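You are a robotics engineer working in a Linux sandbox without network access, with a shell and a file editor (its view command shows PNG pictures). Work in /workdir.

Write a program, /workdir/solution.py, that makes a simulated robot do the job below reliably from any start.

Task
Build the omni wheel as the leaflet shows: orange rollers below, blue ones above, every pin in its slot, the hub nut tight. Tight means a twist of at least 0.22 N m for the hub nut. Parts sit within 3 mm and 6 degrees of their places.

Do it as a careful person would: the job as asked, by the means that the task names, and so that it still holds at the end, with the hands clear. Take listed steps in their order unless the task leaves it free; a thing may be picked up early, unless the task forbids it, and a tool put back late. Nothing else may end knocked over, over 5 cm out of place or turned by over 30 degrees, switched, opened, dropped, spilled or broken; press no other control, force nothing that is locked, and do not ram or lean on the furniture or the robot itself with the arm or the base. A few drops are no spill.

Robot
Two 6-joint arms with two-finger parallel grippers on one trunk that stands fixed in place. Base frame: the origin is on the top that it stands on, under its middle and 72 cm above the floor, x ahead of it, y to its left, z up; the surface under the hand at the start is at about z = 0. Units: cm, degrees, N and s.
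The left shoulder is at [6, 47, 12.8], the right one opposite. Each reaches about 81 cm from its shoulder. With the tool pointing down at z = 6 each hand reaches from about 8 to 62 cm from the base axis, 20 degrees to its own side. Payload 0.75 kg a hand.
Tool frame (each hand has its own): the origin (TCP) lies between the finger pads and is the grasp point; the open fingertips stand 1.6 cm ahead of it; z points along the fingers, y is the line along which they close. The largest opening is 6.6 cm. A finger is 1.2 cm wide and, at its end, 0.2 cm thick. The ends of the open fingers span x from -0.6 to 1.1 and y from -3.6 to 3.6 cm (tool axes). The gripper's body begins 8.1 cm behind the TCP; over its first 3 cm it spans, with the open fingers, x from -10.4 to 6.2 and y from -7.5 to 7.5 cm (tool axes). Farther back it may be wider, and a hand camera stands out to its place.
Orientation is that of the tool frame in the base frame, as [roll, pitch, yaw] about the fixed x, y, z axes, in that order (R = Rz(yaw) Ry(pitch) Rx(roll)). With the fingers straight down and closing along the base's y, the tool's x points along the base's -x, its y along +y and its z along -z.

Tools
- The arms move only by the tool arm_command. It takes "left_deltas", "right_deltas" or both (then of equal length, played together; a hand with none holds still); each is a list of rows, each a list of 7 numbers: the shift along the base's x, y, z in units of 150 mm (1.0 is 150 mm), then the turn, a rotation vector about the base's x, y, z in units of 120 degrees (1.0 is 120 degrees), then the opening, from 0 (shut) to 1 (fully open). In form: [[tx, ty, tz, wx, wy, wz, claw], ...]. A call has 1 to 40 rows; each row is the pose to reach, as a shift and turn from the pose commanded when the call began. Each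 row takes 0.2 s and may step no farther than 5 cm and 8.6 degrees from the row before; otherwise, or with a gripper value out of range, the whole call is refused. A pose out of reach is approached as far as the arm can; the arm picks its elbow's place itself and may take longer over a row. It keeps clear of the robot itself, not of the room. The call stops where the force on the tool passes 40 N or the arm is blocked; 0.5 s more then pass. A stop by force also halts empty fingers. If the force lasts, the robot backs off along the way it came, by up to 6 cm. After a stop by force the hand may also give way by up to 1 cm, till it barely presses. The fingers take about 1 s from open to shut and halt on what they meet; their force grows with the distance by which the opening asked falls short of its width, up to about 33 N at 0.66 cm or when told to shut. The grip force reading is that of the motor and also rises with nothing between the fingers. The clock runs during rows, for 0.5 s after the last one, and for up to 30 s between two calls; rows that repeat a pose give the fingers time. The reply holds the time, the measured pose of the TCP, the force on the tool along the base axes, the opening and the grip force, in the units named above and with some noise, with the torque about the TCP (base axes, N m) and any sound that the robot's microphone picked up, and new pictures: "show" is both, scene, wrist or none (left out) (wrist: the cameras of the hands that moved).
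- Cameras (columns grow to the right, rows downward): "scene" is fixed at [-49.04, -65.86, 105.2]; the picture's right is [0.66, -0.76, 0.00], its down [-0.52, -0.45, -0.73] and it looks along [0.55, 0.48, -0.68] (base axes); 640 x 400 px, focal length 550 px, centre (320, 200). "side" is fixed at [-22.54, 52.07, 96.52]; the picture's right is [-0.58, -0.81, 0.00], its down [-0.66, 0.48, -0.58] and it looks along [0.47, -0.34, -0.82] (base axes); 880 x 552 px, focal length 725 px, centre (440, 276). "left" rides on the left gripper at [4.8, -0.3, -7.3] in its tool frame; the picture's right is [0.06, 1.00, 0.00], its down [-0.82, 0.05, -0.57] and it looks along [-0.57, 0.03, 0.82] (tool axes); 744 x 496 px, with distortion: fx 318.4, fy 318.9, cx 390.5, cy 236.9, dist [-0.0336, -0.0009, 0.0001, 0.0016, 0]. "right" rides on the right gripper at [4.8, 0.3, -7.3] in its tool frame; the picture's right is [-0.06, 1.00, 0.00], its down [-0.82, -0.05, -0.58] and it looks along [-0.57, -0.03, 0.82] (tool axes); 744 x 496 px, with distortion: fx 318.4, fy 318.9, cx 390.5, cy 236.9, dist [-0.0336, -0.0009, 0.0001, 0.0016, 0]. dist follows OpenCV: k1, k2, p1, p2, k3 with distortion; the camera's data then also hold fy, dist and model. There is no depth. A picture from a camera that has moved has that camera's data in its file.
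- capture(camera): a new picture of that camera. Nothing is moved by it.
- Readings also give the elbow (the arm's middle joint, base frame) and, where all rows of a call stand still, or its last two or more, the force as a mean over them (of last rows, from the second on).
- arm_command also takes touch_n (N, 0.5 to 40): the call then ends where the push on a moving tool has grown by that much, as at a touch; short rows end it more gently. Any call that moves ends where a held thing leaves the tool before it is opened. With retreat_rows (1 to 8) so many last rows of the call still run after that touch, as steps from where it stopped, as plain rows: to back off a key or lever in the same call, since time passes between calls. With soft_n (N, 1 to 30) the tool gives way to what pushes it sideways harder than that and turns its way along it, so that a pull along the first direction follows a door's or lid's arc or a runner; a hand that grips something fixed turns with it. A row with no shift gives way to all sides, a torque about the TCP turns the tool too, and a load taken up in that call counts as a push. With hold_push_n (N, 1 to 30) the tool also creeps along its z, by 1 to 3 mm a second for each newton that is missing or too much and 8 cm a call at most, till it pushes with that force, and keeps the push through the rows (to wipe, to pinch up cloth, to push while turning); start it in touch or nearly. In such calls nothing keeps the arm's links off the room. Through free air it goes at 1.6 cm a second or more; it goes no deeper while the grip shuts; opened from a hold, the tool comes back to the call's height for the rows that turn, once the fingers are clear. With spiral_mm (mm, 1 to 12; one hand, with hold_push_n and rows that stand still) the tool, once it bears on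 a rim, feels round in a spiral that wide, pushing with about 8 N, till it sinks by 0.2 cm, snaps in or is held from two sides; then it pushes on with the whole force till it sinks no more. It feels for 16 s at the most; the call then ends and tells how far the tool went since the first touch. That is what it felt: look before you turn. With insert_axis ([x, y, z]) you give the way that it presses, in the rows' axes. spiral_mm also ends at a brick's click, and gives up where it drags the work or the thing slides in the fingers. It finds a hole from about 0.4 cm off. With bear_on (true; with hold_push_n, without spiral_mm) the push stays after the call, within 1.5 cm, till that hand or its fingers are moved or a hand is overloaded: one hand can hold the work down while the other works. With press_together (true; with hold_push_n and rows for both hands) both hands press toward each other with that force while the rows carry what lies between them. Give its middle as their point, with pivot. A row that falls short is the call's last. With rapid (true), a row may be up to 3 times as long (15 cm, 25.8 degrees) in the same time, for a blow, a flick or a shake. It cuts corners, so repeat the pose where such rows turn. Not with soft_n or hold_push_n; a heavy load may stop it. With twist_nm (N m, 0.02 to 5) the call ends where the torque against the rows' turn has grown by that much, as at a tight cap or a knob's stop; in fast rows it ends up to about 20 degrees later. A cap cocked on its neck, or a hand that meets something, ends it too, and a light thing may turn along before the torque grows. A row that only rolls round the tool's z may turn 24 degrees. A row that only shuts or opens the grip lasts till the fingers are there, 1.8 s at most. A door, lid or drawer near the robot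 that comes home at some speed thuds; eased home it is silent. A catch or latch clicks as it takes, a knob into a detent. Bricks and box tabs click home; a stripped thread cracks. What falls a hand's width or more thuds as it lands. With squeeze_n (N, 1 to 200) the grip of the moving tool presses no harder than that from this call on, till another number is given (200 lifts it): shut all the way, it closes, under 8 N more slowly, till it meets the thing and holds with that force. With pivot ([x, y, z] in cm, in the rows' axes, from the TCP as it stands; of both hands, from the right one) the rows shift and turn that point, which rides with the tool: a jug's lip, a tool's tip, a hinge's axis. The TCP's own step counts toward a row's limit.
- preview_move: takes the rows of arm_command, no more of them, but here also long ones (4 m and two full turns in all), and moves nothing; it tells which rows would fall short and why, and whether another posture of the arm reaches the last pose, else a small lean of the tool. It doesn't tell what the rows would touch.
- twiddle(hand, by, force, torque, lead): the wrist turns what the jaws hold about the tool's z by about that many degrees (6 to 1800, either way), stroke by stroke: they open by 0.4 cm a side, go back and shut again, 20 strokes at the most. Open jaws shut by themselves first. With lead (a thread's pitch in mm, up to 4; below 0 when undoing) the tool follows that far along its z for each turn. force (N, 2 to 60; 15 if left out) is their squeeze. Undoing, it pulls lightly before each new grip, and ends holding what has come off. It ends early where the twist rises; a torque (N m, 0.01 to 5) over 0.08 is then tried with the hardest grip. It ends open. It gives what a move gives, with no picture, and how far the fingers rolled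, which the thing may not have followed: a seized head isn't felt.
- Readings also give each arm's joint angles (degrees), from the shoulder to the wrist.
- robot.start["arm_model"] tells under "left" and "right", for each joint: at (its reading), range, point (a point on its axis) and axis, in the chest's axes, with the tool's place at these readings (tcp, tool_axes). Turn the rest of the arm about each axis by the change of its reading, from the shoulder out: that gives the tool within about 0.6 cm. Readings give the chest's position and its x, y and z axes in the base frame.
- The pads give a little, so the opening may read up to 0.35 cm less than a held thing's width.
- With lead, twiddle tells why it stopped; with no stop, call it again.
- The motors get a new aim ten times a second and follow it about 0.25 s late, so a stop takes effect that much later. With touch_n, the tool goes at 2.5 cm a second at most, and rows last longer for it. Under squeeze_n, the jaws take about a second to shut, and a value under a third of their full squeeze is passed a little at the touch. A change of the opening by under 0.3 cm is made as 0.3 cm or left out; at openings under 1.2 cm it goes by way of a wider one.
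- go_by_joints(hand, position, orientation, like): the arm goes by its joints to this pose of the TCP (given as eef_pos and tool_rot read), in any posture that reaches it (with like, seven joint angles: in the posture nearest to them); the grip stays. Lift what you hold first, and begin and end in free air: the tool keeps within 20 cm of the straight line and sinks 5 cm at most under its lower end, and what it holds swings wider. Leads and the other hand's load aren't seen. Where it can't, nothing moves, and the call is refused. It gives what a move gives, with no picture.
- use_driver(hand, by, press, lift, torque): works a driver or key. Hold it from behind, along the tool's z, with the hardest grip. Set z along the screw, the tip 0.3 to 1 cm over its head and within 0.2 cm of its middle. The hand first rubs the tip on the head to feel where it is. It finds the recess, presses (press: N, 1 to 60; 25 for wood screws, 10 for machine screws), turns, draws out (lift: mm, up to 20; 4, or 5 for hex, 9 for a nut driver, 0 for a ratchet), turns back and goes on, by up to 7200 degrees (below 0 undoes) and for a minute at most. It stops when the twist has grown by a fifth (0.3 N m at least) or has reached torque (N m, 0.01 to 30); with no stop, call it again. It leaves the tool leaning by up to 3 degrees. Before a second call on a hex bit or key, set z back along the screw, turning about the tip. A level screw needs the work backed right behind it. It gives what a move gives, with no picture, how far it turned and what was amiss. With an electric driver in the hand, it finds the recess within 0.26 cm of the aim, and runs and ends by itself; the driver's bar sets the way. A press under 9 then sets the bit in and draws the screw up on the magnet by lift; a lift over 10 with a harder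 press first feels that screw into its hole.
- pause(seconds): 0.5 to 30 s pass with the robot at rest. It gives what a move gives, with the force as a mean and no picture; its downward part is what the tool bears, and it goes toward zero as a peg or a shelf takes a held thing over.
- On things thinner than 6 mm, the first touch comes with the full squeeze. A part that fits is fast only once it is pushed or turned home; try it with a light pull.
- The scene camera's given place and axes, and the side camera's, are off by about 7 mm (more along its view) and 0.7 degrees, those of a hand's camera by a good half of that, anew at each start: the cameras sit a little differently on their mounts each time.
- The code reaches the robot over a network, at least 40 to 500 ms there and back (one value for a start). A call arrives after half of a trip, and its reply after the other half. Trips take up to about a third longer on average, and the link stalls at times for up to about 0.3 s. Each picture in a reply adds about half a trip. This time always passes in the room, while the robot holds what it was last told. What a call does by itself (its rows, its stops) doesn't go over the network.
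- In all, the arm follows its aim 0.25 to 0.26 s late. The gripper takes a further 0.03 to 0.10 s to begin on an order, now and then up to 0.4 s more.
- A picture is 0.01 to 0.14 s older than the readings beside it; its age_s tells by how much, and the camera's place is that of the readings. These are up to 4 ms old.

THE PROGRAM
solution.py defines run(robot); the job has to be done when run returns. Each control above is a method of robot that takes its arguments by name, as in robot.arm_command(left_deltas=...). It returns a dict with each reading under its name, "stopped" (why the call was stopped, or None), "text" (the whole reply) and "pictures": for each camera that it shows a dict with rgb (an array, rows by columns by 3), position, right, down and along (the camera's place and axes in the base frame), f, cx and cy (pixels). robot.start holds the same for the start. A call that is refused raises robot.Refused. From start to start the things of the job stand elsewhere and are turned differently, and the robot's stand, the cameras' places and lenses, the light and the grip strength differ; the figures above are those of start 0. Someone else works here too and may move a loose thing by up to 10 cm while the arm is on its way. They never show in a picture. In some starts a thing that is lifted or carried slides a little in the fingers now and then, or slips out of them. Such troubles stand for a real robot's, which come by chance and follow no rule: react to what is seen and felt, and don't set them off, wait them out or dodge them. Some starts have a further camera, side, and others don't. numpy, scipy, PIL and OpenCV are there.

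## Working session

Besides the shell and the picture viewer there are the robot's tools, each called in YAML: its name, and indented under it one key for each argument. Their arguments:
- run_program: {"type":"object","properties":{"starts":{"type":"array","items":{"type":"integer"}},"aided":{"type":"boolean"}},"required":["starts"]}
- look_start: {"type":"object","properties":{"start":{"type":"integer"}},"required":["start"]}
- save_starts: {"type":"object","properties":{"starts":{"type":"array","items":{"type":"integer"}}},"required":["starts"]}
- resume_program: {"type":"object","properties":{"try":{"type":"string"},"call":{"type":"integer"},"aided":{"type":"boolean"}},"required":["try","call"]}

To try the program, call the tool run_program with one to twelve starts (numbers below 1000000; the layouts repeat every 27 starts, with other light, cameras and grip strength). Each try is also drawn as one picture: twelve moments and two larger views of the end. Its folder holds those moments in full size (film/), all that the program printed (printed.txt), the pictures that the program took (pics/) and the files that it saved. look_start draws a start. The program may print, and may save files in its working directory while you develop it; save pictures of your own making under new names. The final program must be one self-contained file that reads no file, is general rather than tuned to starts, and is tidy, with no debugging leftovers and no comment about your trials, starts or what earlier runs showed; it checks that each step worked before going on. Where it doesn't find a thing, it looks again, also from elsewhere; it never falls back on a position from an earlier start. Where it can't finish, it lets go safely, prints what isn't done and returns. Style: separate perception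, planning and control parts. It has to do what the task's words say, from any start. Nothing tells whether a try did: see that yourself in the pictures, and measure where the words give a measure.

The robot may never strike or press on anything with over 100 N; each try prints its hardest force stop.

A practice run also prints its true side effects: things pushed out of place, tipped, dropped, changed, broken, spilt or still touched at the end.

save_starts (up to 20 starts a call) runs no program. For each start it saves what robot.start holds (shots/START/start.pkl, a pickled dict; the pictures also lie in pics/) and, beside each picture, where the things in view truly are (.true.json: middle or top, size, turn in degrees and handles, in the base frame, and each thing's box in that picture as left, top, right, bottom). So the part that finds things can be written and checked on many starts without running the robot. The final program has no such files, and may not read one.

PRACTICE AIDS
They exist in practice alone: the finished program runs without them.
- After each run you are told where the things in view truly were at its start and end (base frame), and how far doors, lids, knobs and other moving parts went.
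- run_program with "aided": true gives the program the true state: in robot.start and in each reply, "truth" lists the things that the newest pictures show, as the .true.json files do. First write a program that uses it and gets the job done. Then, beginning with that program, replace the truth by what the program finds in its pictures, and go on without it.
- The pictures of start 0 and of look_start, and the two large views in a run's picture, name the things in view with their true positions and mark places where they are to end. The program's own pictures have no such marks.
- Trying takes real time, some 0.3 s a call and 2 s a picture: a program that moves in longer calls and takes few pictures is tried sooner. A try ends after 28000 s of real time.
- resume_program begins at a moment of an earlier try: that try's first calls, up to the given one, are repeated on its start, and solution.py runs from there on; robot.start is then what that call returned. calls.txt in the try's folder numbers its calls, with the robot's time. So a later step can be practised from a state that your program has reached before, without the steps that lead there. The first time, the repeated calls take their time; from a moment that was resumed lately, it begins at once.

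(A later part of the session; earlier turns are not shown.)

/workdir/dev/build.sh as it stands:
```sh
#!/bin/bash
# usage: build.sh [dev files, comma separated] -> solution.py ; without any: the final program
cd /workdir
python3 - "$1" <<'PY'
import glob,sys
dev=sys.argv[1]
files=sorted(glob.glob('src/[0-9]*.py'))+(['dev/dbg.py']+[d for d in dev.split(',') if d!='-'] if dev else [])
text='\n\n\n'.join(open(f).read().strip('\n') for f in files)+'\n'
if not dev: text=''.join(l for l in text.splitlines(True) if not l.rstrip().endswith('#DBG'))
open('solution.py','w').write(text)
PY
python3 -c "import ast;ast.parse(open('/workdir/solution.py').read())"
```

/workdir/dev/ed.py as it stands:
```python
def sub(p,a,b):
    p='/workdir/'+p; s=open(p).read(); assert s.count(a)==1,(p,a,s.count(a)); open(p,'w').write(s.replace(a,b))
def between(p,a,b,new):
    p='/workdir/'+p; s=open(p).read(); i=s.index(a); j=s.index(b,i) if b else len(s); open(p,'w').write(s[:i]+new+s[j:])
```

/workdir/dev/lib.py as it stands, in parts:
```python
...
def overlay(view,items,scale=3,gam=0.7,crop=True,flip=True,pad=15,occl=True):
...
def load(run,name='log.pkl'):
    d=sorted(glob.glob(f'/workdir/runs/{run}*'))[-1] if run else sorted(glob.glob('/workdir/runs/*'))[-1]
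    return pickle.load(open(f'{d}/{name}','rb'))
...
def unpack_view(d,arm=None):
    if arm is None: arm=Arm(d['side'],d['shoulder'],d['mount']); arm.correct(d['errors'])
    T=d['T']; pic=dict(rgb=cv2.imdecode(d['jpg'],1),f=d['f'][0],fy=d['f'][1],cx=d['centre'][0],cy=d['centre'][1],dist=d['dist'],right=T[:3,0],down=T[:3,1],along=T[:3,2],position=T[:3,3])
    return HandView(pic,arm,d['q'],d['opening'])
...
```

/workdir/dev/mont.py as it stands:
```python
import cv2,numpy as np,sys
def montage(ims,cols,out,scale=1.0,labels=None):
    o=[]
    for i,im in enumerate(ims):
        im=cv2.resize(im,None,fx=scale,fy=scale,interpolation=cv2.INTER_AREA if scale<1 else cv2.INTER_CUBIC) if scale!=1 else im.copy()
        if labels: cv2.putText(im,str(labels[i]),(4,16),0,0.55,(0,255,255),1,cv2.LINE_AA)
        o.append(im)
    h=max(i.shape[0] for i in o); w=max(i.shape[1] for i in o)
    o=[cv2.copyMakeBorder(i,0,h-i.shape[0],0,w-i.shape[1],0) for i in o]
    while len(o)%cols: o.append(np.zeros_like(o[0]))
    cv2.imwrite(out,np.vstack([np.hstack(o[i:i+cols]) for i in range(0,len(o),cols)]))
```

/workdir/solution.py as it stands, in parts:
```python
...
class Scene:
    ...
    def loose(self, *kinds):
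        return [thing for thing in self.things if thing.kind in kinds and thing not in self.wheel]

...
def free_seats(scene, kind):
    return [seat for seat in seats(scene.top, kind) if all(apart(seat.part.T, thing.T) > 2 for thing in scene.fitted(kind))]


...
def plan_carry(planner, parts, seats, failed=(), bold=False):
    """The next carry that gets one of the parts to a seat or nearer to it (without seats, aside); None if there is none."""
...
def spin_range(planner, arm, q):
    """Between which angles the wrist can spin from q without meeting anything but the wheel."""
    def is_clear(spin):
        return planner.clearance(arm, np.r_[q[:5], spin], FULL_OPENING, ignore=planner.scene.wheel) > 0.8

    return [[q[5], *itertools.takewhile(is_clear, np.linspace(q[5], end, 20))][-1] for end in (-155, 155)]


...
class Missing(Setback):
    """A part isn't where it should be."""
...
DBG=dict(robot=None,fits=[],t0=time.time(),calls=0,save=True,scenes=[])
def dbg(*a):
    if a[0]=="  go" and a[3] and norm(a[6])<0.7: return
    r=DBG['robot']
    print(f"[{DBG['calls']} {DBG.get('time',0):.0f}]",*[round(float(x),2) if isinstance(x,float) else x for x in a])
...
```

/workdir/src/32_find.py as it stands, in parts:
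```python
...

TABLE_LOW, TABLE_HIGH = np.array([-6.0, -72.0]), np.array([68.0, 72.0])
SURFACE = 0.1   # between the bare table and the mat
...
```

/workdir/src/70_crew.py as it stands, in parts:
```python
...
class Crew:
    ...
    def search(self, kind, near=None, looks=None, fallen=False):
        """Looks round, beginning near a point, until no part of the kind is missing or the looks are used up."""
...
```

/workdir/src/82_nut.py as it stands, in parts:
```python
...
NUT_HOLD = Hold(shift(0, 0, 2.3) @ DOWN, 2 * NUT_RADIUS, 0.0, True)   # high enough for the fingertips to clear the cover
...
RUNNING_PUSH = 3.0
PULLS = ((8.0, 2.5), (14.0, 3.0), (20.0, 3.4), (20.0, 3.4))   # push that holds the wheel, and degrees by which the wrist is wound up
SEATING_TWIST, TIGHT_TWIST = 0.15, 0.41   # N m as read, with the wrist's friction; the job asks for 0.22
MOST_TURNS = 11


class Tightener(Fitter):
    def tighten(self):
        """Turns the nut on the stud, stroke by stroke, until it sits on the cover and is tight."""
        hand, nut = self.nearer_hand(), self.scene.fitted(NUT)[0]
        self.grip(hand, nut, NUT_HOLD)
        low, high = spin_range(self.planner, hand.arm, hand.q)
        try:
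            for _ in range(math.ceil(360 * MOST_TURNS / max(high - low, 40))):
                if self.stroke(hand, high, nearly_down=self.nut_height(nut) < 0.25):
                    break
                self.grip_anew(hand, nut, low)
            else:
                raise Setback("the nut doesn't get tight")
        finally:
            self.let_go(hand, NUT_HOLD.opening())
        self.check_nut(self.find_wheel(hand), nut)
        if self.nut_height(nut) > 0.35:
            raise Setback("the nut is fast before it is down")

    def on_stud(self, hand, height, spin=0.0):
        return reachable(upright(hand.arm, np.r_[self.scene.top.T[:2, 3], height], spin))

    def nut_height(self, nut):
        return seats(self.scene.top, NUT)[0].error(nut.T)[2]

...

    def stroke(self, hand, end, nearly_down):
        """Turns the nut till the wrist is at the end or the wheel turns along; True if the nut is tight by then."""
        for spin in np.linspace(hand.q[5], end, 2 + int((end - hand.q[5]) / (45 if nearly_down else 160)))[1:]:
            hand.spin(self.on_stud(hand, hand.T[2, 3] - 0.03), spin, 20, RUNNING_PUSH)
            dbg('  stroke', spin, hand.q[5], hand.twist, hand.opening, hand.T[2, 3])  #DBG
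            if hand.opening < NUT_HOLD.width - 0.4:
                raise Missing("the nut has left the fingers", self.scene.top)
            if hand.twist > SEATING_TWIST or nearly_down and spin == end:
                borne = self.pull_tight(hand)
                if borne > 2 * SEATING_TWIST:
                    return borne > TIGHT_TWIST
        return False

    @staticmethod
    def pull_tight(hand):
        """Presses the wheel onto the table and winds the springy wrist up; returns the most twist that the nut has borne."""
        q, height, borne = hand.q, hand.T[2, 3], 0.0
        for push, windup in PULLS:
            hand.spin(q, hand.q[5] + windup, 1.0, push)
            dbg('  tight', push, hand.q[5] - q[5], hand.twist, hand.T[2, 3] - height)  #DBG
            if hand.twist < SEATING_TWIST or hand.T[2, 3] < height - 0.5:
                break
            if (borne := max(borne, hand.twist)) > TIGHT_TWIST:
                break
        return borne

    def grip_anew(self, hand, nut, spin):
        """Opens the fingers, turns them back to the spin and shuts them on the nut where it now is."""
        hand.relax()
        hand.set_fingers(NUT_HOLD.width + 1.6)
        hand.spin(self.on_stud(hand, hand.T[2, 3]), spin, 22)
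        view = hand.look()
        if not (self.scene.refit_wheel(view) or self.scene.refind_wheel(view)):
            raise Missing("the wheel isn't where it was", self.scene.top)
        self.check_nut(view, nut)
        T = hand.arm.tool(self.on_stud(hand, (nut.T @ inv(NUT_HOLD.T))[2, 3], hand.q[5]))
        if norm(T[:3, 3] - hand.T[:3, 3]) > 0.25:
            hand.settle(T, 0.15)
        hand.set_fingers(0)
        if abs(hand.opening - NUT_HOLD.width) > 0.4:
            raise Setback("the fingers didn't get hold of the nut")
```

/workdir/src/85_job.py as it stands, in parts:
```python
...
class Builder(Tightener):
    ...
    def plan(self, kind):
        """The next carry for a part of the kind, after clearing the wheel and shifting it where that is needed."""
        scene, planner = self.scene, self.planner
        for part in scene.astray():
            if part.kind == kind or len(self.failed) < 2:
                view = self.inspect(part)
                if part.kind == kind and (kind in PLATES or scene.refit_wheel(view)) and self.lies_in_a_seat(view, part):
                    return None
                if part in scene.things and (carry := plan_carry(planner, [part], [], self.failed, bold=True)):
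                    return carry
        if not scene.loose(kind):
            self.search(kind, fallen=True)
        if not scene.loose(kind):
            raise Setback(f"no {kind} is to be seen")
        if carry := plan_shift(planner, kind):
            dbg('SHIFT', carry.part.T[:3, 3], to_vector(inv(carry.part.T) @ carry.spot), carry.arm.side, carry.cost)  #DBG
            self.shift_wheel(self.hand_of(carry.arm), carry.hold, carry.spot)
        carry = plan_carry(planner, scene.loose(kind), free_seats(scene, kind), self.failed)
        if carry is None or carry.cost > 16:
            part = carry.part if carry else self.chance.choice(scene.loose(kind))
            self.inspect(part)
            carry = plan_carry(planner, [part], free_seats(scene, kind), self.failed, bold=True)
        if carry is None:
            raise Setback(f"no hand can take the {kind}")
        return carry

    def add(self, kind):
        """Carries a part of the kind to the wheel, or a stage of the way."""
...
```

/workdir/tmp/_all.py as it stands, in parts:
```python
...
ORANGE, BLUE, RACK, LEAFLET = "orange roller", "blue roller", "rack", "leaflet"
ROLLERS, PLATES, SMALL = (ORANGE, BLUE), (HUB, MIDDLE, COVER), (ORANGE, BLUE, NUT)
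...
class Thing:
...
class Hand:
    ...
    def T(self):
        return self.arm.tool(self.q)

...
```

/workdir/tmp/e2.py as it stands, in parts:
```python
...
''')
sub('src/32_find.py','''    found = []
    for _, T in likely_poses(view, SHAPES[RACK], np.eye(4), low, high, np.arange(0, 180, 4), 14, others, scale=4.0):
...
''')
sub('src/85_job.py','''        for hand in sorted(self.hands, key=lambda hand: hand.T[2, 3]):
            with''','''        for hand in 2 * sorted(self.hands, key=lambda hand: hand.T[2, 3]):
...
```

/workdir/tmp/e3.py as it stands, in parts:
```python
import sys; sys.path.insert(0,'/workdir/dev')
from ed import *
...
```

View /workdir/runs/025_start162002/film.png

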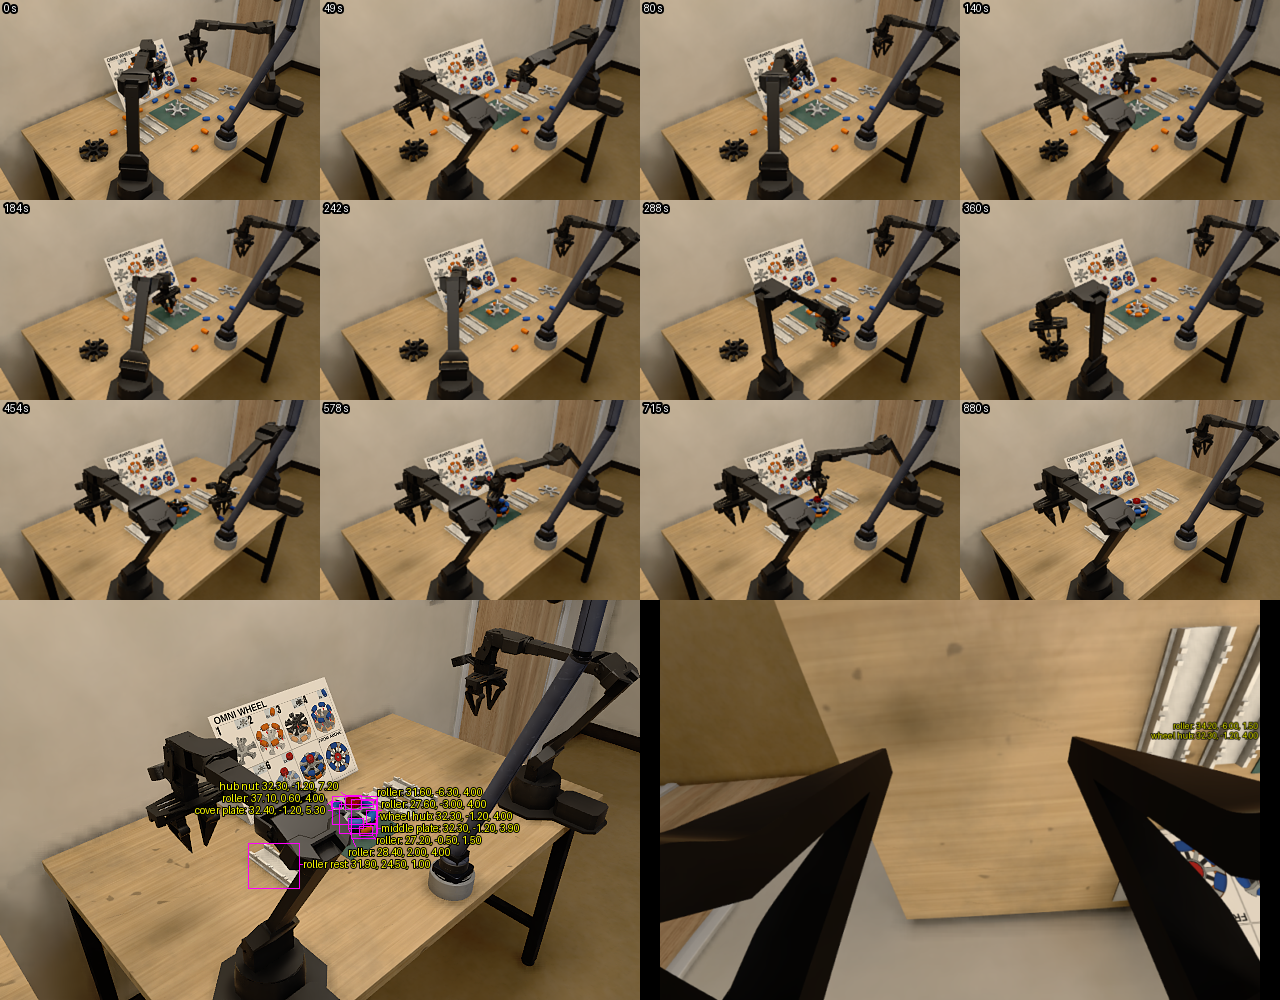

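```bash
cd /workdir && dev/brief.sh 025 | sed -E 's/<\[[0-9 ]+\] scene[^>]*>//; s/[0-9]+:(ora|blu)\[[-0-9, ]+\][lr] c[0-9] hd\+ \| //g; s/<Done.*//' | cut -c1-800
```

```text
025_start108000    | 66:ora[47, 14]l c2 ~hd+ | 118:ora[6, 32]l c10 hd+ | 133:mid[41, 53]l c0 ++++++hgg+ | 249:cov[22, -36]r c6 ++++++hggg+ | 268:hub[12, -16]r c12 relay  | 279:hub[20, -6]l c3 hg+t+tt+tt+tt+tttttttT0.04+tttttttT-0.03+tttttttT0.01+tT0.37T0.41T0.36T0.48+ 
025_start135001    | 66:ora[46, 4]l c3 ~~~hd+ | 85:ora[15, 12]r c4 hhd+ | 109:ora[53, 14]l c7 hhd+ | 135:ora[42, 13]l B27 relay  <[143 343] !fingers didn't get hold of orange roller>  <[146 348] !orange roller moved> s | 149:ora[50, 12]l c16 hd+ | 166:mid[34, 43]l c0 ++++++hhgg+ | 209:blu[18, -22]r c1 hhd+ | 285:blu[45, -6]r c4 hdhhd+ | 313:cov[22, -41]r c5 ++++++~hgg+ | 337:hub[55, -40]r c10 hg+t+tt+tt+tt+tttttttT0.02+tttttttT0.02+ttttT0.45+ 
025_start162002    | 64:ora[44, 23]l c2 hhd+ | 101:ora[6, 14]l c7 hhd+ | 136:mid[35, 47]l c2 ++++++hgg+ | 259:cov[26, -40]r c1 ++++++hgg+ | 279:hub[49, -34]r c3 hggg+tt+tt+tt+tt+tt+tttttttT0.06+tttttttT0.06+tT0.13tT0.29T0.35T0.47 <[388 874] #161 refind cover sup 0.75 n 428 moved [ 0.04 0.25 0. -0.19 -0.12> + 
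025_start189003    | 115:ora[11, 26]l c10 hd+ | 132:mid[41, 49]l c0 ++++++hhhhgg+ | 191:blu[42, 10]l c2 hhd+ | 251:blu[4, -9]r c12 hd+ | 269:cov[28, -36]r c1 ++++++~hhgg+ | 295:hub[55, -31]r c3 hg+t+tt+tt+tt+tt+tt+tttttttT0.07+ttT0.27T0.2T0.25T0.24tT0.54 <[393 883] #168 refind cover sup 0.77 n 429 moved [-0.02 -0.06 -0.02 0.32 -0> + 
025_start216004    | 118:ora[7, 13]r c12 hd+ | 138:mid[34, 47]l c0 ++++++hgg+ | 176:blu[44, -18]r c1 hhd+ | 247:blu[39, -25]r c21 relay  | 258:blu[38, 0]r c4  <[264 696] !fingers didn't get hold of blue roller>  | 265:blu[38, 0]l c4  <[272 719] !fingers didn't get hold of blue roller>  | 292:cov[30, -47]r c0 ++++++hgg+ | 312:hub[41, -36]r c3 hg+t+tt+tt+tt+tt+tttttttT0.04+tttttttT0.05+ttT0.18T0.27T0.3T0.36 <[417 1032] #166 refind cover sup 0.76 n 344 moved [-0.17 -0.02 0.01 0.08 0.> +tT0.32T0.4T0.37T0.42 <[428 1056] #169 refind cover sup 0.73 n 424 moved [-0.21 0.17 -0.01 -0.07 0> + 
025_start243005    | 31:ora[15, 12]l c1  <[43 131] #4 refind hub sup 0.84 n 433 moved [ 2.76 -1.18 0.03 0.07 0.16 0.0> hhd+ | 57:ora[7, 18]l c2 hhd+ | 136:ora[27, 21]l c10 hd+ | 152:mid[40, 50]l c0 ++++++hgg+ | 205:blu[45, 24]l c2 hhd+ | 228:blu[51, -34]r c4 ~hd+ | 267:blu[52, -9]r c18 relay  | 296:cov[13, -18]r c11 ++++++~~hgg+ | 319:hub[37, -23]r c12 relay  | 330:hub[20, -3]l c3 hg+tt+tt+tt+tt+tt+tttttttT0.03+tttttttT0.04+tT0.32T0.28T0.26T0.27 <[436 888] #178 refind cover sup 0.82 n 346 moved [ 0.03 0.04 0. -0.04 0.17 > +tT0.48 <[445 905] #181 refind cover sup 0.84 n 427 moved [ 0.07 -0.02 0. 0.23 -0.02> + 
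025_start270006    | 81:ora[50, 30]l c5  <[84 254] !orange roller moved> s | 119:ora[19, 40]l B22 relay  | 132:ora[17, 0]l c1 ~hd+ | 148:mid[36, 55]l c0 ++++++hgg+ | 237:blu[45, -14]r c3 hhd+ | 258:blu[47, -24]r c10 hd+ | 277:cov[19, -28]r c6 ++++++hgg+ | 295:hub[46, -6]r c13 relay  | 307:hub[17, -3]l c3 hhg+t+tt+tt+tt+tt+tttttttT0.07+tttttttT0.02+tT0.33T0.41T0.35T0.28 <[411 1030] #171 refind cover sup 0.62 n 348 moved [-0.05 -0.04 0.01 -0.18 -> +tT0.52 <[419 1049] #174 refind cover sup 0.55 n 437 moved [ 0.02 0.06 0.01 0.11 0.7> + 
025_start297007    | 112:ora[5, 10]l c14 hd+ | 127:mid[35, 46]l c0 ++++++hgg+ | 230:blu[30, -26]r c20 relay  | 257:cov[28, -40]r c0 ++++++hgg+ | 276:hub[43, -34]r c3 hg+t+tt+tt+tt+tt+tttttttT0.07+tttttttT0.06+ttT0.36T0.42+ 
025_start324008    | 46:ora[38, 13]l c1  <[48 164] !orange roller moved> ss | 53:ora[37, 70]l c2  <[55 189] !orange roller moved>  | 138:mid[44, 47]l c0 ++++++hhhhgg+ | 258:cov[34, -35]r c0 ++++++hhgg+ | 280:hub[45, -19]r c3  <[286 752] STOPPED arm_command stopped in row 7 (right hand): held thing lef>  <[286 752] !hub nut slipped> s | 289:hub[45, -20]r c6 hg+t+tt+tt+tt+tt+tttttttT0.08+tttttttT0.06+ttT0.18T0.18T0.13tT0.22T0.43+ 
025_start351009    | 85:ora[8, 33]l c20 hd+ | 103:ora[34, 39]l c18 relay  | 133:ora[40, 27]l c19 relay  | 159:mid[28, 51]l c0 ++++++hhgg+ | 278:cov[16, -27]r c2 ++++++hhgg+ | 301:hub[37, 3]l c3 hg+t+tt+tt+tt+tt+tttttttT0.06+tttttttT0.28T0.31T0.32T0.38+tT0.29T0.3T0.3T0.37 <[409 965] #173 refind cover sup 0.77 n 328 moved [ 0.47 0.36 -0.01 -0.05 0.> +tT0.34T0.23T0.18T0.2 <[420 984] #176 refind cover sup 0.78 n 323 moved [ 0.41 0.05 -0.01 -0.12 -0> +tT0.26T0.34T0.31T0.48 <[431 1006] #179 refind cover sup 0.77 n 464 moved [ 0.32 -0.12 0.04 0.33 -0> + 
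025_start378010    | 66:ora[12, 19]l c2 hhd+ | 134:mid[28, 55]l c0 ++++++hgg+ | 172:blu[46, 5]l c2 ~hd+ | 246:blu[28, -16]r c20 relay  | 275:cov[23, -36]r c8 ++++++hgg+ | 294:hub[49, -17]r c12 relay  | 306:hub[20, -3]l c3 hg+t+tt+tt+tt+tt+tttttttT0.04+tttttttT0.1+tT0.46+ 
025_start405012    | 113:ora[31, 8]r c6  <[115 310] !orange roller moved> +++++ | 133:mid[36, 45]l c5 ++++++hgg+ | 236:blu[16, 7]l c8 hdhhd+ | 263:cov[28, -44]r c1 ++++++hgg+ | 284:hub[54, -23]r B22 relay  | 295:hub[23, 3]r c4 hgg+tt+tt+tt+tt+tt+tttttttT0.09+tttttttT0.35T0.4T0.4T0.47+ 
```

```bash
cd /workdir && awk -F'[][ ]' '$2>=247 && $2<=280' runs/025_start216004/printed.txt | cut -c1-150; echo; awk -F'[][ ]' '$2>=46 && $2<=60' runs/025_start324008/printed.txt | cut -c1-150; echo; awk -F'[][ ]' '$2>=395' runs/025_start351009/printed.txt | grep -v "RESULT\|refit" | cut -c1-120; python3 - <<'EOF'
import glob,re,numpy as np
for d in sorted(glob.glob('/workdir/runs/02[45]_*')):
    v=[];
    for l in open(d+'/printed.txt'):
        m=re.search(r'stroke (\S+) (\S+) (\S+)',l)
        if m: v.append(float(m[3]))
    v=np.array(v); f=v[v<0.15]
    print(d[-14:],len(f),f'{f.mean():.3f} {f.std():.3f}',end=' | ')
EOF
```

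```text
[247 650]    #114 rack rack sup 0.86 n 144 moved [ 0.02  0.16 -0.01 -0.01  0.02 -0.  ]
[247 650]    #115 refit blue r sup 0.86 n 162 moved [-0.21  0.5   0.21  0.   -2.79 -2.18]
[247 650] CARRY blue roller [ 38.64 -24.71   1.46] right lean 0 cost 21.48 [38.    0.    1.25] None
[249 660]    #116 rack rack sup 0.71 n 273 moved [ 0.03 -0.03 -0.07 -0.22  0.02  0.14]
[249 660]    #117 refit blue r sup 0.78 n 156 moved [-0.02  0.02  0.06  0.01  1.94  0.97]
[251 665]   at grip [-0.16  0.03  0.1  -0.21 -0.25  0.05] tilt 0.82
[252 667]   gripped 4.7 27.1
[254 669]    #118 load blue r sup 0.89 n 144 moved [-0.01 -0.01  0.03 -0.   -0.65 -0.16]
[258 681] CARRY blue roller [38.    0.    1.25] right lean 0 cost 3.53 seat [14.3   0.06  3.91]
[260 686]    #119 refit blue r sup 0.88 n 162 moved [ 0.08 -0.05  0.23  0.   -0.02 -0.28]
[262 692]   at grip [-0.06  0.28  0.46 -0.26  0.22 -0.18] tilt 5.0
[262 692]   gripped 3.5 0.1
[264 696] SETBACK the fingers didn't get hold of the blue roller
[265 699] CARRY blue roller [38.05  0.08  1.48] left lean 0 cost 3.5 seat [14.3   0.06  3.91]
[268 710]    #120 refit blue r sup 0.86 n 162 moved [-0.24 -0.07 -0.02  0.   -0.05 -0.02]
[270 715]   at grip [ 0.06  0.14 -0.48 -0.03 -0.14 -0.21] tilt 5.0
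[270 715]   gripped 3.42 0.0
[272 719] SETBACK the fingers didn't get hold of the blue roller
[273 722] CARRY blue roller [38.11 -0.16  1.46] right lean 10 cost 4.7 seat [14.3   0.06  3.91]
[276 732]    #121 refit blue r sup 0.85 n 161 moved [ 0.23  0.08 -0.01  0.    0.    0.31]
[278 738]   at grip [-0.03  0.12  0.27  0.03  0.21  0.09] tilt 10.06
[279 739]   gripped 2.17 26.9

[46 154]    #7 wheel hub sup 0.73 n 475 moved [-0.03 -0.02 -0.04 -0.54 -1.17  0.01]
[46 154]    #8 refit orange sup 0.95 n 109 moved [ 0.03  0.07  0.1  -0.   -0.87 -0.29]
[46 154]   RESULT True [ 0.03  0.01  0.03  0.   -1.4  -0.33]
[46 154] CARRY orange roller [38.37 12.74  1.25] left lean 0 cost 1.49 seat [19.68 -2.92  1.41]
[48 164]    #9 refit orange sup 0.00 n 161 moved [0. 0. 0. 0. 0. 0.]
[48 164] SETBACK the orange roller isn't where it was
[51 171]   search orange roller left (46, 6)
[53 176]   search orange roller left (28, 20)
[53 176] CARRY orange roller [36.76 70.09  1.25] left lean 0 cost 1.57 seat [19.68 -2.92  1.41]
[55 189]    #10 refit orange sup 0.16 n 161 moved [ 0.25  0.34 -0.03  0.   -0.    7.12]
[55 189] SETBACK the orange roller isn't where it was
[56 192] CARRY orange roller [31.57  5.83  1.25] left lean 0 cost 1.7 seat [20.66  7.33  1.45]
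[58 204]    #11 refit orange sup 0.88 n 161 moved [-0.01  0.17  0.15 -0.   -0.04 -0.16]
[60 209]   at grip [-0.02  0.   -0.09  0.2  -0.14 -0.16] tilt 0.04

[398 947]    #170 wheel cover  sup 0.74 n 299 moved [ 0.    0.07 -0.02 -0.02 -0.03 -1.44]
[401 953]   stroke -110.11 -111.5 0.33 3.81 8.6
[402 954]   tight 8.0 1.2 0.29 -0.02
[403 956]   tight 14.0 2.7 0.3 -0.04
[404 958]   tight 20.0 4.9 0.3 -0.22
[405 960]   tight 20.0 6.8 0.37 -0.27
[409 965]    #172 wheel cover  sup 0.12 n 308 moved [ 0.   -0.08  0.   -0.61  0.8   2.75]
[409 965]    #173 refind cover  sup 0.77 n 328 moved [ 0.47  0.36 -0.01 -0.05  0.05 23.39]
[412 972]   stroke -110.11 -111.3 0.24 3.92 8.67
[413 974]   tight 8.0 1.3 0.34 -0.01
[414 976]   tight 14.0 3.2 0.23 -0.09
[415 978]   tight 20.0 5.6 0.18 -0.29
[416 980]   tight 20.0 7.9 0.2 -0.4
[420 984]    #175 wheel cover  sup 0.21 n 263 moved [ 0.25  0.12 -0.56  0.06  0.67 -0.93]
[420 984]    #176 refind cover  sup 0.78 n 323 moved [ 0.41  0.05 -0.01 -0.12 -0.06 15.5 ]
[423 990]   stroke -110.03 -111.6 0.35 3.83 8.57
[424 992]   tight 8.0 1.1 0.26 -0.03
[425 994]   tight 14.0 2.8 0.34 -0.08
[426 996]   tight 20.0 4.9 0.31 -0.24
[427 998]   tight 20.0 6.8 0.48 -0.28
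[431 1006]    #178 wheel cover  sup 0.29 n 452 moved [ 0.28 -0.19 -0.04  0.13 -0.02  0.65]
[431 1006]    #179 refind cover  sup 0.77 n 464 moved [ 0.32 -0.12  0.04  0.33 -0.32 17.83]
Done: the wheel is built and its nut is tight.
real 2011
ns/024_start17 23 0.053 0.028 | ns/024_start20 23 0.044 0.039 | ns/024_start22 24 0.040 0.026 | ns/024_start25 23 0.059 0.034 | ns/024_start26 18 0.049 0.015 | ns/024_start38 25 0.033 0.035 | ns/024_start40 22 0.045 0.025 | ns/024_start41 23 0.054 0.029 | ns/024_start50 23 0.061 0.023 | ns/024_start51 23 0.056 0.025 | 25_start108000 28 0.036 0.038 | 25_start135001 24 0.055 0.021 | 25_start162002 24 0.057 0.029 | 25_start189003 19 0.039 0.031 | 25_start216004 24 0.055 0.029 | 25_start243005 24 0.066 0.029 | 25_start270006 23 0.039 0.036 | 25_start297007 24 0.049 0.022 | 25_start324008 24 0.044 0.030 | 25_start351009 22 0.028 0.031 | 25_start378010 23 0.052 0.019 | 25_start405012 23 0.043 0.017 | 
```

```bash
cd /workdir && cat > dev/t50.py <<'EOF'
from lib import *
L=load('025_start324008')
s=[s for s in L['scenes'] if s['call'] in (51,53) and s['views']]
ims=[]
for x in s:
    v=unpack_view(x['views'][0]); th=[Thing(k,T,None,su,c) for k,T,su,c in x['things'] if k==ORANGE]
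    print([(t.T[:2,3].round(),round(t.support,2),t.count) for t in th])
    ims.append(overlay(v,th,1.0,crop=False,occl=False))
v=unpack_view(L['fits'][10]['view']); ims.append(overlay(v,[Thing(ORANGE,L['fits'][10]['T'])],1.0,crop=False))
montage(ims,2,'/workdir/tmp/a.png',1.0)
import glob
# supports of all small parts entered in surveys and searches
for d in sorted(glob.glob('/workdir/runs/02[45]_*')):
    L=pickle.load(open(d+'/log.pkl','rb')); x=[s for s in L['scenes'] if len(s['views'])>5][0]
    print(d[-7:],sorted((round(su,2),c) for k,T,su,c in x['things'] if k in SMALL)[:2],min(c for k,T,su,c in x['things'] if k in SMALL),end=' | ')
EOF
cd dev && python3 t50.py
```

```text
[(array([10., 23.]), 0.85, 168), (array([45., 22.]), 0.88, 170), (array([21., 40.]), 0.79, 160), (array([36.,  0.]), 0.93, 164), (array([25.,  4.]), 0.0, 0)]
[(array([10., 23.]), 0.85, 168), (array([45., 22.]), 0.88, 170), (array([21., 40.]), 0.79, 160), (array([36.,  0.]), 0.93, 164), (array([25.,  4.]), 0.0, 0), (array([32.,  6.]), 0.96, 167), (array([37., 70.]), 0.57, 90)]
start17 [(0.81, 165), (0.83, 166)] 131 | start20 [(0.76, 167), (0.78, 164)] 160 | start22 [(0.8, 175), (0.81, 167)] 160 | start25 [(0.64, 176), (0.76, 167)] 161 | start26 [(0.82, 161), (0.83, 165)] 161 | start38 [(0.73, 165), (0.75, 166)] 67 | start40 [(0.77, 167), (0.77, 176)] 161 | start41 [(0.84, 165), (0.85, 160)] 157 | start50 [(0.8, 167), (0.81, 166)] 148 | start51 [(0.76, 168), (0.77, 165)] 162 | t108000 [(0.55, 177), (0.72, 171)] 161 | t135001 [(0.68, 137), (0.76, 161)] 137 | t162002 [(0.76, 171), (0.81, 177)] 160 | t189003 [(0.78, 171), (0.83, 166)] 160 | t216004 [(0.77, 177), (0.82, 167)] 160 | t243005 [(0.78, 162), (0.81, 169)] 160 | t270006 [(0.68, 162), (0.7, 165)] 108 | t297007 [(0.72, 163), (0.74, 167)] 160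 | t324008 [(0.79, 160), (0.84, 163)] 147 | t351009 [(0.78, 165), (0.8, 165)] 161 | t378010 [(0.72, 165), (0.72, 170)] 161 | t405012 [(0.79, 175), (0.83, 163)] 162 | 
```

View /workdir/tmp/a.png

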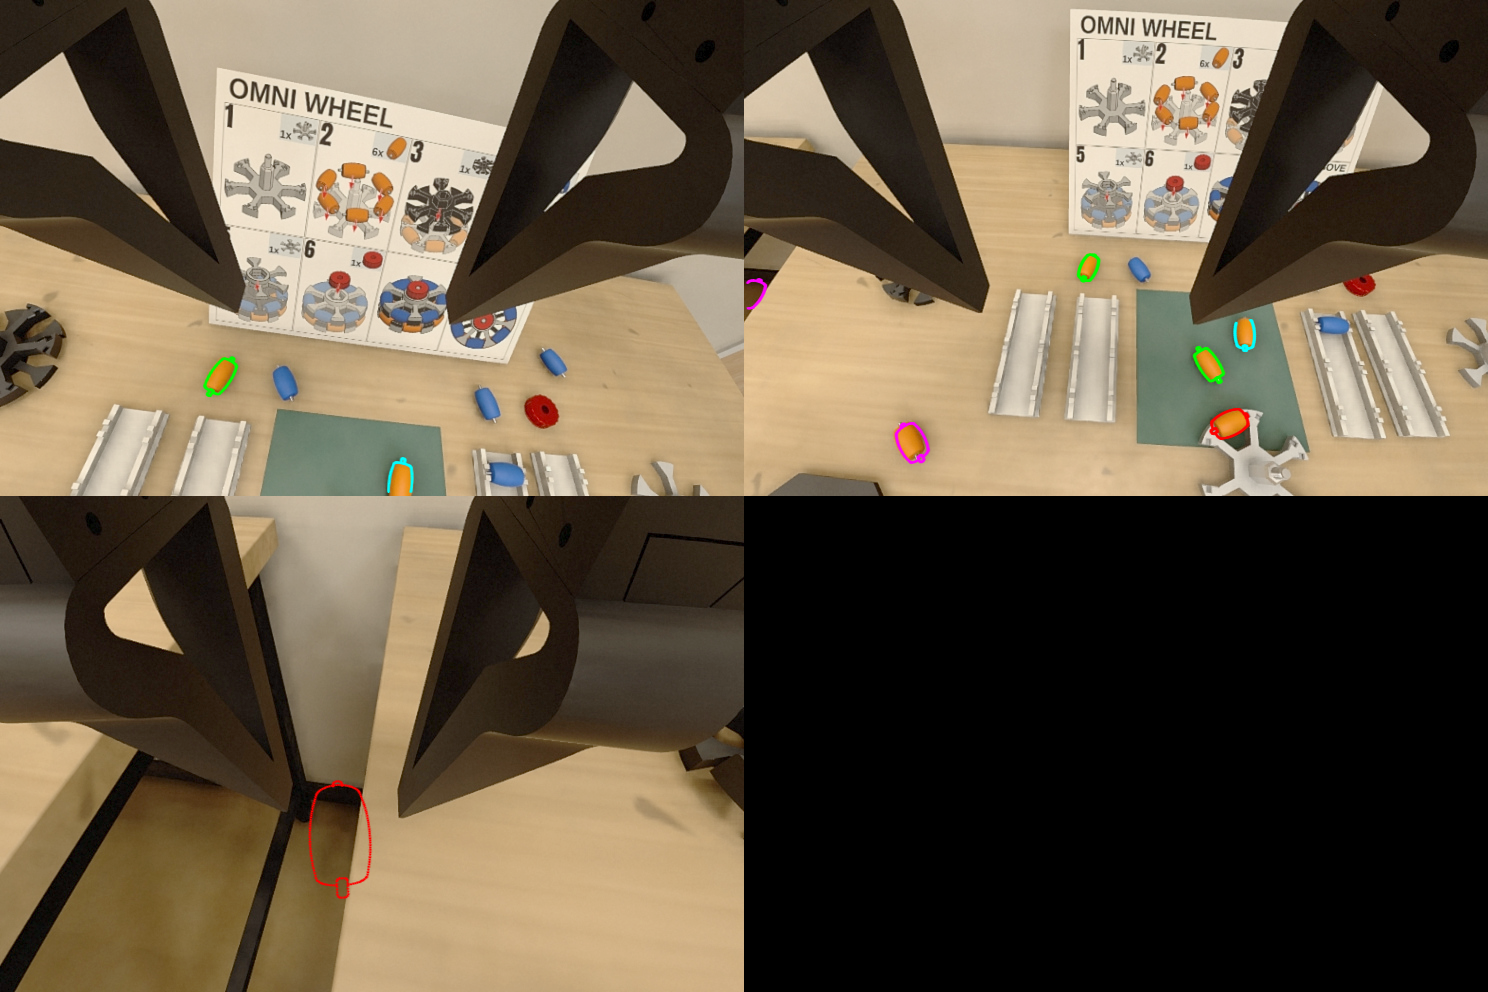

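```bash
cd /workdir && cat > tmp/e4.py <<'EOF'
import sys; sys.path.insert(0,'/workdir/dev')
from ed import *
sub('src/85_job.py','''        carry = plan_carry(planner, scene.loose(kind), free_seats(scene, kind), self.failed)
        if carry is None or carry.cost > 16:
            part = carry.part if carry else self.chance.choice(scene.loose(kind))
''','''        surest = sorted(scene.loose(kind), key=merit)[-len(free_seats(scene, kind)):]
        carry = plan_carry(planner, surest, free_seats(scene, kind), self.failed)
        if carry is None or carry.cost > 16:
            part = carry.part if carry else self.chance.choice(scene.loose(kind))
''')
sub('src/82_nut.py','''SEATING_TWIST, TIGHT_TWIST = 0.15, 0.41   # N m as read, with the wrist's friction; the job asks for 0.22
MOST_TURNS = 11

''','''# Twists in N m as read, which is about 0.05 more than the nut bears; the job asks for 0.22.
SEATING_TWIST, FAIR_TWIST, HIGH_TWIST = 0.15, 0.32, 0.41
MOST_TURNS = 11


def is_tight(twists):
    """One high reading will do or, where the wheel slips on the table before that, several fair ones."""
    return any(twist > HIGH_TWIST for twist in twists) or sum(twist > FAIR_TWIST for twist in twists) >= 6

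''')
sub('src/82_nut.py','''        low, high = spin_range(self.planner, hand.arm, hand.q)
        try:
            for _ in range(math.ceil(360 * MOST_TURNS / max(high - low, 40))):
                if self.stroke(hand, high, nearly_down=self.nut_height(nut) < 0.25):
                    break
''','''        low, high = spin_range(self.planner, hand.arm, hand.q)
        twists = []
        try:
            for _ in range(math.ceil(360 * MOST_TURNS / max(high - low, 40))):
                twists += self.stroke(hand, high, nearly_down=self.nut_height(nut) < 0.25)
                if is_tight(twists):
                    break
''')
s=open('/workdir/src/82_nut.py').read()
a=s.index('    def stroke('); b=s.index('    def grip_anew')
s=s[:a]+'''    def stroke(self, hand, end, nearly_down):
        """Turns the nut till the wrist is at the end or the nut is down; returns the twists that it then bears."""
        for spin in np.linspace(hand.q[5], end, 2 + int((end - hand.q[5]) / (45 if nearly_down else 160)))[1:]:
            hand.spin(self.on_stud(hand, hand.T[2, 3] - 0.03), spin, 20, RUNNING_PUSH)
            dbg('  stroke', spin, hand.q[5], hand.twist, hand.opening, hand.T[2, 3])  #DBG
            if hand.opening < NUT_HOLD.width - 0.4:
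                raise Missing("the nut has left the fingers", self.scene.top)
            if hand.twist > SEATING_TWIST or nearly_down and spin == end:
                twists = self.pull_tight(hand)
                if max(twists, default=0) > 2 * SEATING_TWIST:
                    return twists
        return []

    @staticmethod
    def pull_tight(hand):
        """Presses the wheel onto the table and winds the springy wrist up; returns the twists that the nut bears.

        A reading doesn't count if the fingers have slid down so far that they may bear on the cover.
        """
        q, height, twists = hand.q, hand.T[2, 3], []
        for push, windup in PULLS:
            hand.spin(q, hand.q[5] + windup, 1.0, push)
            dbg('  tight', push, hand.q[5] - q[5], hand.twist, hand.T[2, 3] - height)  #DBG
            if hand.twist < SEATING_TWIST or hand.T[2, 3] < height - 0.5:
                break
            twists.append(hand.twist)
            if is_tight(twists):
                break
        return twists

'''+s[b:]
open('/workdir/src/82_nut.py','w').write(s)
sub('src/32_find.py','np.array([-6.0, -72.0]), np.array([68.0, 72.0])','np.array([-6.0, -70.0]), np.array([70.0, 70.0])')
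EOF
python3 tmp/e4.py; dev/build.sh; wc solution.py; awk 'length>120' solution.py | wc -l; grep -n "dbg\|DBG" solution.py; cat > dev/unused.py <<'EOF'
import ast,re,collections
src=open('/workdir/solution.py').read(); t=ast.parse(src)
words=collections.Counter(re.findall(r'[A-Za-z_]\w*',re.sub(r'""".*?"""|#.*','',src,flags=re.S) if False else src))
names=set()
for n in ast.walk(t):
    if isinstance(n,(ast.FunctionDef,ast.ClassDef)): names.add(n.name)
    if isinstance(n,(ast.Import,ast.ImportFrom)): names|={(a.asname or a.name) for a in n.names}
loads=collections.Counter([n.id for n in ast.walk(t) if isinstance(n,ast.Name) and isinstance(n.ctx,ast.Load)]+[n.attr for n in ast.walk(t) if isinstance(n,ast.Attribute) and isinstance(n.ctx,ast.Load)])
for n in t.body:
    if isinstance(n,ast.Assign): names|={x.id for x in ast.walk(n) if isinstance(x,ast.Name) and isinstance(x.ctx,ast.Store)}
names|={n.attr for n in ast.walk(t) if isinstance(n,ast.Attribute) and isinstance(n.ctx,ast.Store)}
print('unused',[n for n in names if not loads[n] and not n.startswith('__')])
for f in ast.walk(t):
    if isinstance(f,ast.FunctionDef):
        st={x.id for x in ast.walk(f) if isinstance(x,ast.Name) and isinstance(x.ctx,ast.Store)}|{a.arg for a in f.args.args}
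        ld={x.id for x in ast.walk(f) if isinstance(x,ast.Name) and isinstance(x.ctx,ast.Load)}
        if st-ld-{'_','self'}: print(f.name,st-ld)
import builtins
allst={x.id for x in ast.walk(t) if isinstance(x,ast.Name) and isinstance(x.ctx,ast.Store)}|{a.arg for a in ast.walk(t) if isinstance(a,ast.arg)}|names|{h.name for h in ast.walk(t) if isinstance(h,ast.ExceptHandler)}
print('undefined',{x.id for x in ast.walk(t) if isinstance(x,ast.Name)}-allst-set(dir(builtins)))
EOF
python3 dev/unused.py; awk 'length>120 {print FILENAME":"FNR": "$0}' src/*.py | grep -v "#DBG"
```

```text
  2156  12397 100036 solution.py
29
unused ['run']
undefined set()
src/20_shapes.py:32:     way = np.r_[0, np.cumsum(np.linalg.norm(np.diff(knots, axis=0) * np.c_[np.ones((len(knots) - 1, 2)), knots[1:, 1]], axis=1))]
src/20_shapes.py:120:     root, neck, tip = (core / 2 - spoke) / cos30, 2 * (HALF_GAP * cos30 + spoke), math.sqrt(RIM_RADIUS ** 2 - HALF_GAP ** 2)
src/20_shapes.py:175:     half = [(0.4, 1.195), (0.8, 1.159), (1.2, 1.09), (1.715, 0.96), (ROLLER_END - 0.001, 0.86), (ROLLER_END, PIN_RADIUS)]
src/20_shapes.py:177:     pin = [(ROLLER_END, PIN_RADIUS), (PIN_END - 0.05, PIN_RADIUS), (PIN_END - 0.001, PIN_RADIUS - 0.05), (PIN_END, 0.01)]
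src/32_find.py:141:             guesses += [(score, T) for score, T in likely_poses(view, SHAPES[LEAFLET], frame, (-50, -2), (50, 32), [0], 3, scale=2.5, slack=0.35)
src/35_calib.py:71:     rough = {kind: (level(shift(0, 0, 0.15 * (kind == HUB) - part.T[2, 3]) @ part.T), (0.12, 1, 1) if kind == HUB else (0.05, 0.2, 0.2))
src/40_scene.py:73:         if all(merit(new) > merit(thing) if thing.kind == new.kind else new.support > thing.support for thing in rivals):
src/40_scene.py:92:             fits += [thing for thing in find_fallen(view, part.kind, others, part.T[:3, 3]) if apart(thing.T, part.T) < 3]
src/40_scene.py:101:         """Measures the wheel by its uppermost plate, of which so many edge samples have to show; False if it isn't there."""
src/40_scene.py:115:         for _, T in likely_poses(view, top.shape, frame, top.T[:2, 3] - 20, top.T[:2, 3] + 20, np.arange(0, 60, 4), 5, others):
src/50_plan.py:46:         wall = min((thing.T[0, 3] + WALL_BEHIND for thing in self.scene.things if thing.kind == LEAFLET), default=math.inf)
src/50_plan.py:71:             return all(room(q) >= min(ROOMY, *[least - 0.15 + 0.2 * norm(arm.tool(q)[:3, 3] - T[:3, 3]) for T, least in ends])
src/50_plan.py:84:             steps = [arm.joints(shift(*step) @ arm.tool(way[-1])) for step in itertools.product((0, -1.5, 1.5), (0, -1.5, 1.5), (1.5, 0))]
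src/55_grasp.py:6:     """Tool pose that has the camera at the eye and the target in the part of its picture that the fingers leave free."""
src/55_grasp.py:15:     The eye is at the height over the point, and at the offset from it (toward the shoulder, and across); the bearing turns the hand.
src/55_grasp.py:119:         ways = [(q, opening), (q, (opening + hold.width) / 2), *[(arm.joints(backed(T, d)), opening) for d in (1.5, LOOK_BACK)],
src/55_grasp.py:169:     return [seat for seat in seats(scene.top, kind) if all(apart(seat.part.T, thing.T) > 2 for thing in scene.fitted(kind))]
src/55_grasp.py:189:     stances = [best_stance(planner, arm, part, hold, spare, lift) if hold.fits or not fitting else None for arm, hold in ways]
src/55_grasp.py:197:         hold.cost + sum(3 if np.allclose(carry.hold.T, hold.T) else 1 for carry in here if carry.arm is arm) for arm, hold in ways]
src/55_grasp.py:205:     """The next carry that gets one of the parts to a seat or nearer to it (without seats, aside); None if there is none."""
src/55_grasp.py:247:         if distance and any(thing.shape.distances(apply(inv(thing.T), rim)).min() < 1.5 for thing in scene.others(*scene.wheel)):
src/55_grasp.py:270:     return [shift(x, y, height) @ turn("z", yaw) for x, y, _ in points for yaw in ((90, 0) if part.kind in ROLLERS else (0,))]
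src/60_hand.py:147:         """Turns the wrist to the angle, by pace degrees a row, while the other joints stay at q and press the tool down."""
src/80_build.py:36:         return self.lies_right(view, part, min(seats(self.scene.top, part.kind), key=lambda seat: apart(seat.part.T, part.T)))
src/80_build.py:96:             self.travel(hand, next((q for q in goals if self.planner.clearance(hand.arm, q, hand.opening, hand.load) > 0.3), None))
src/80_build.py:170:         motion = shift(*(spot[:2, 3] - hub.T[:2, 3]), 0) @ hub.T @ turn("z", heading((inv(hub.T) @ spot)[:3, 0])) @ inv(hub.T)
src/82_nut.py:5: NUT_HOLD = Hold(shift(0, 0, 2.3) @ DOWN, 2 * NUT_RADIUS, 0.0, True)   # high enough for the fingertips to clear the cover
src/82_nut.py:8: PULLS = ((8.0, 2.5), (14.0, 3.0), (20.0, 3.4), (20.0, 3.4))   # push that holds the wheel, and degrees by which the wrist is wound up
src/85_job.py:68:                 if part.kind == kind and (kind in PLATES or scene.refit_wheel(view)) and self.lies_in_a_seat(view, part):
```

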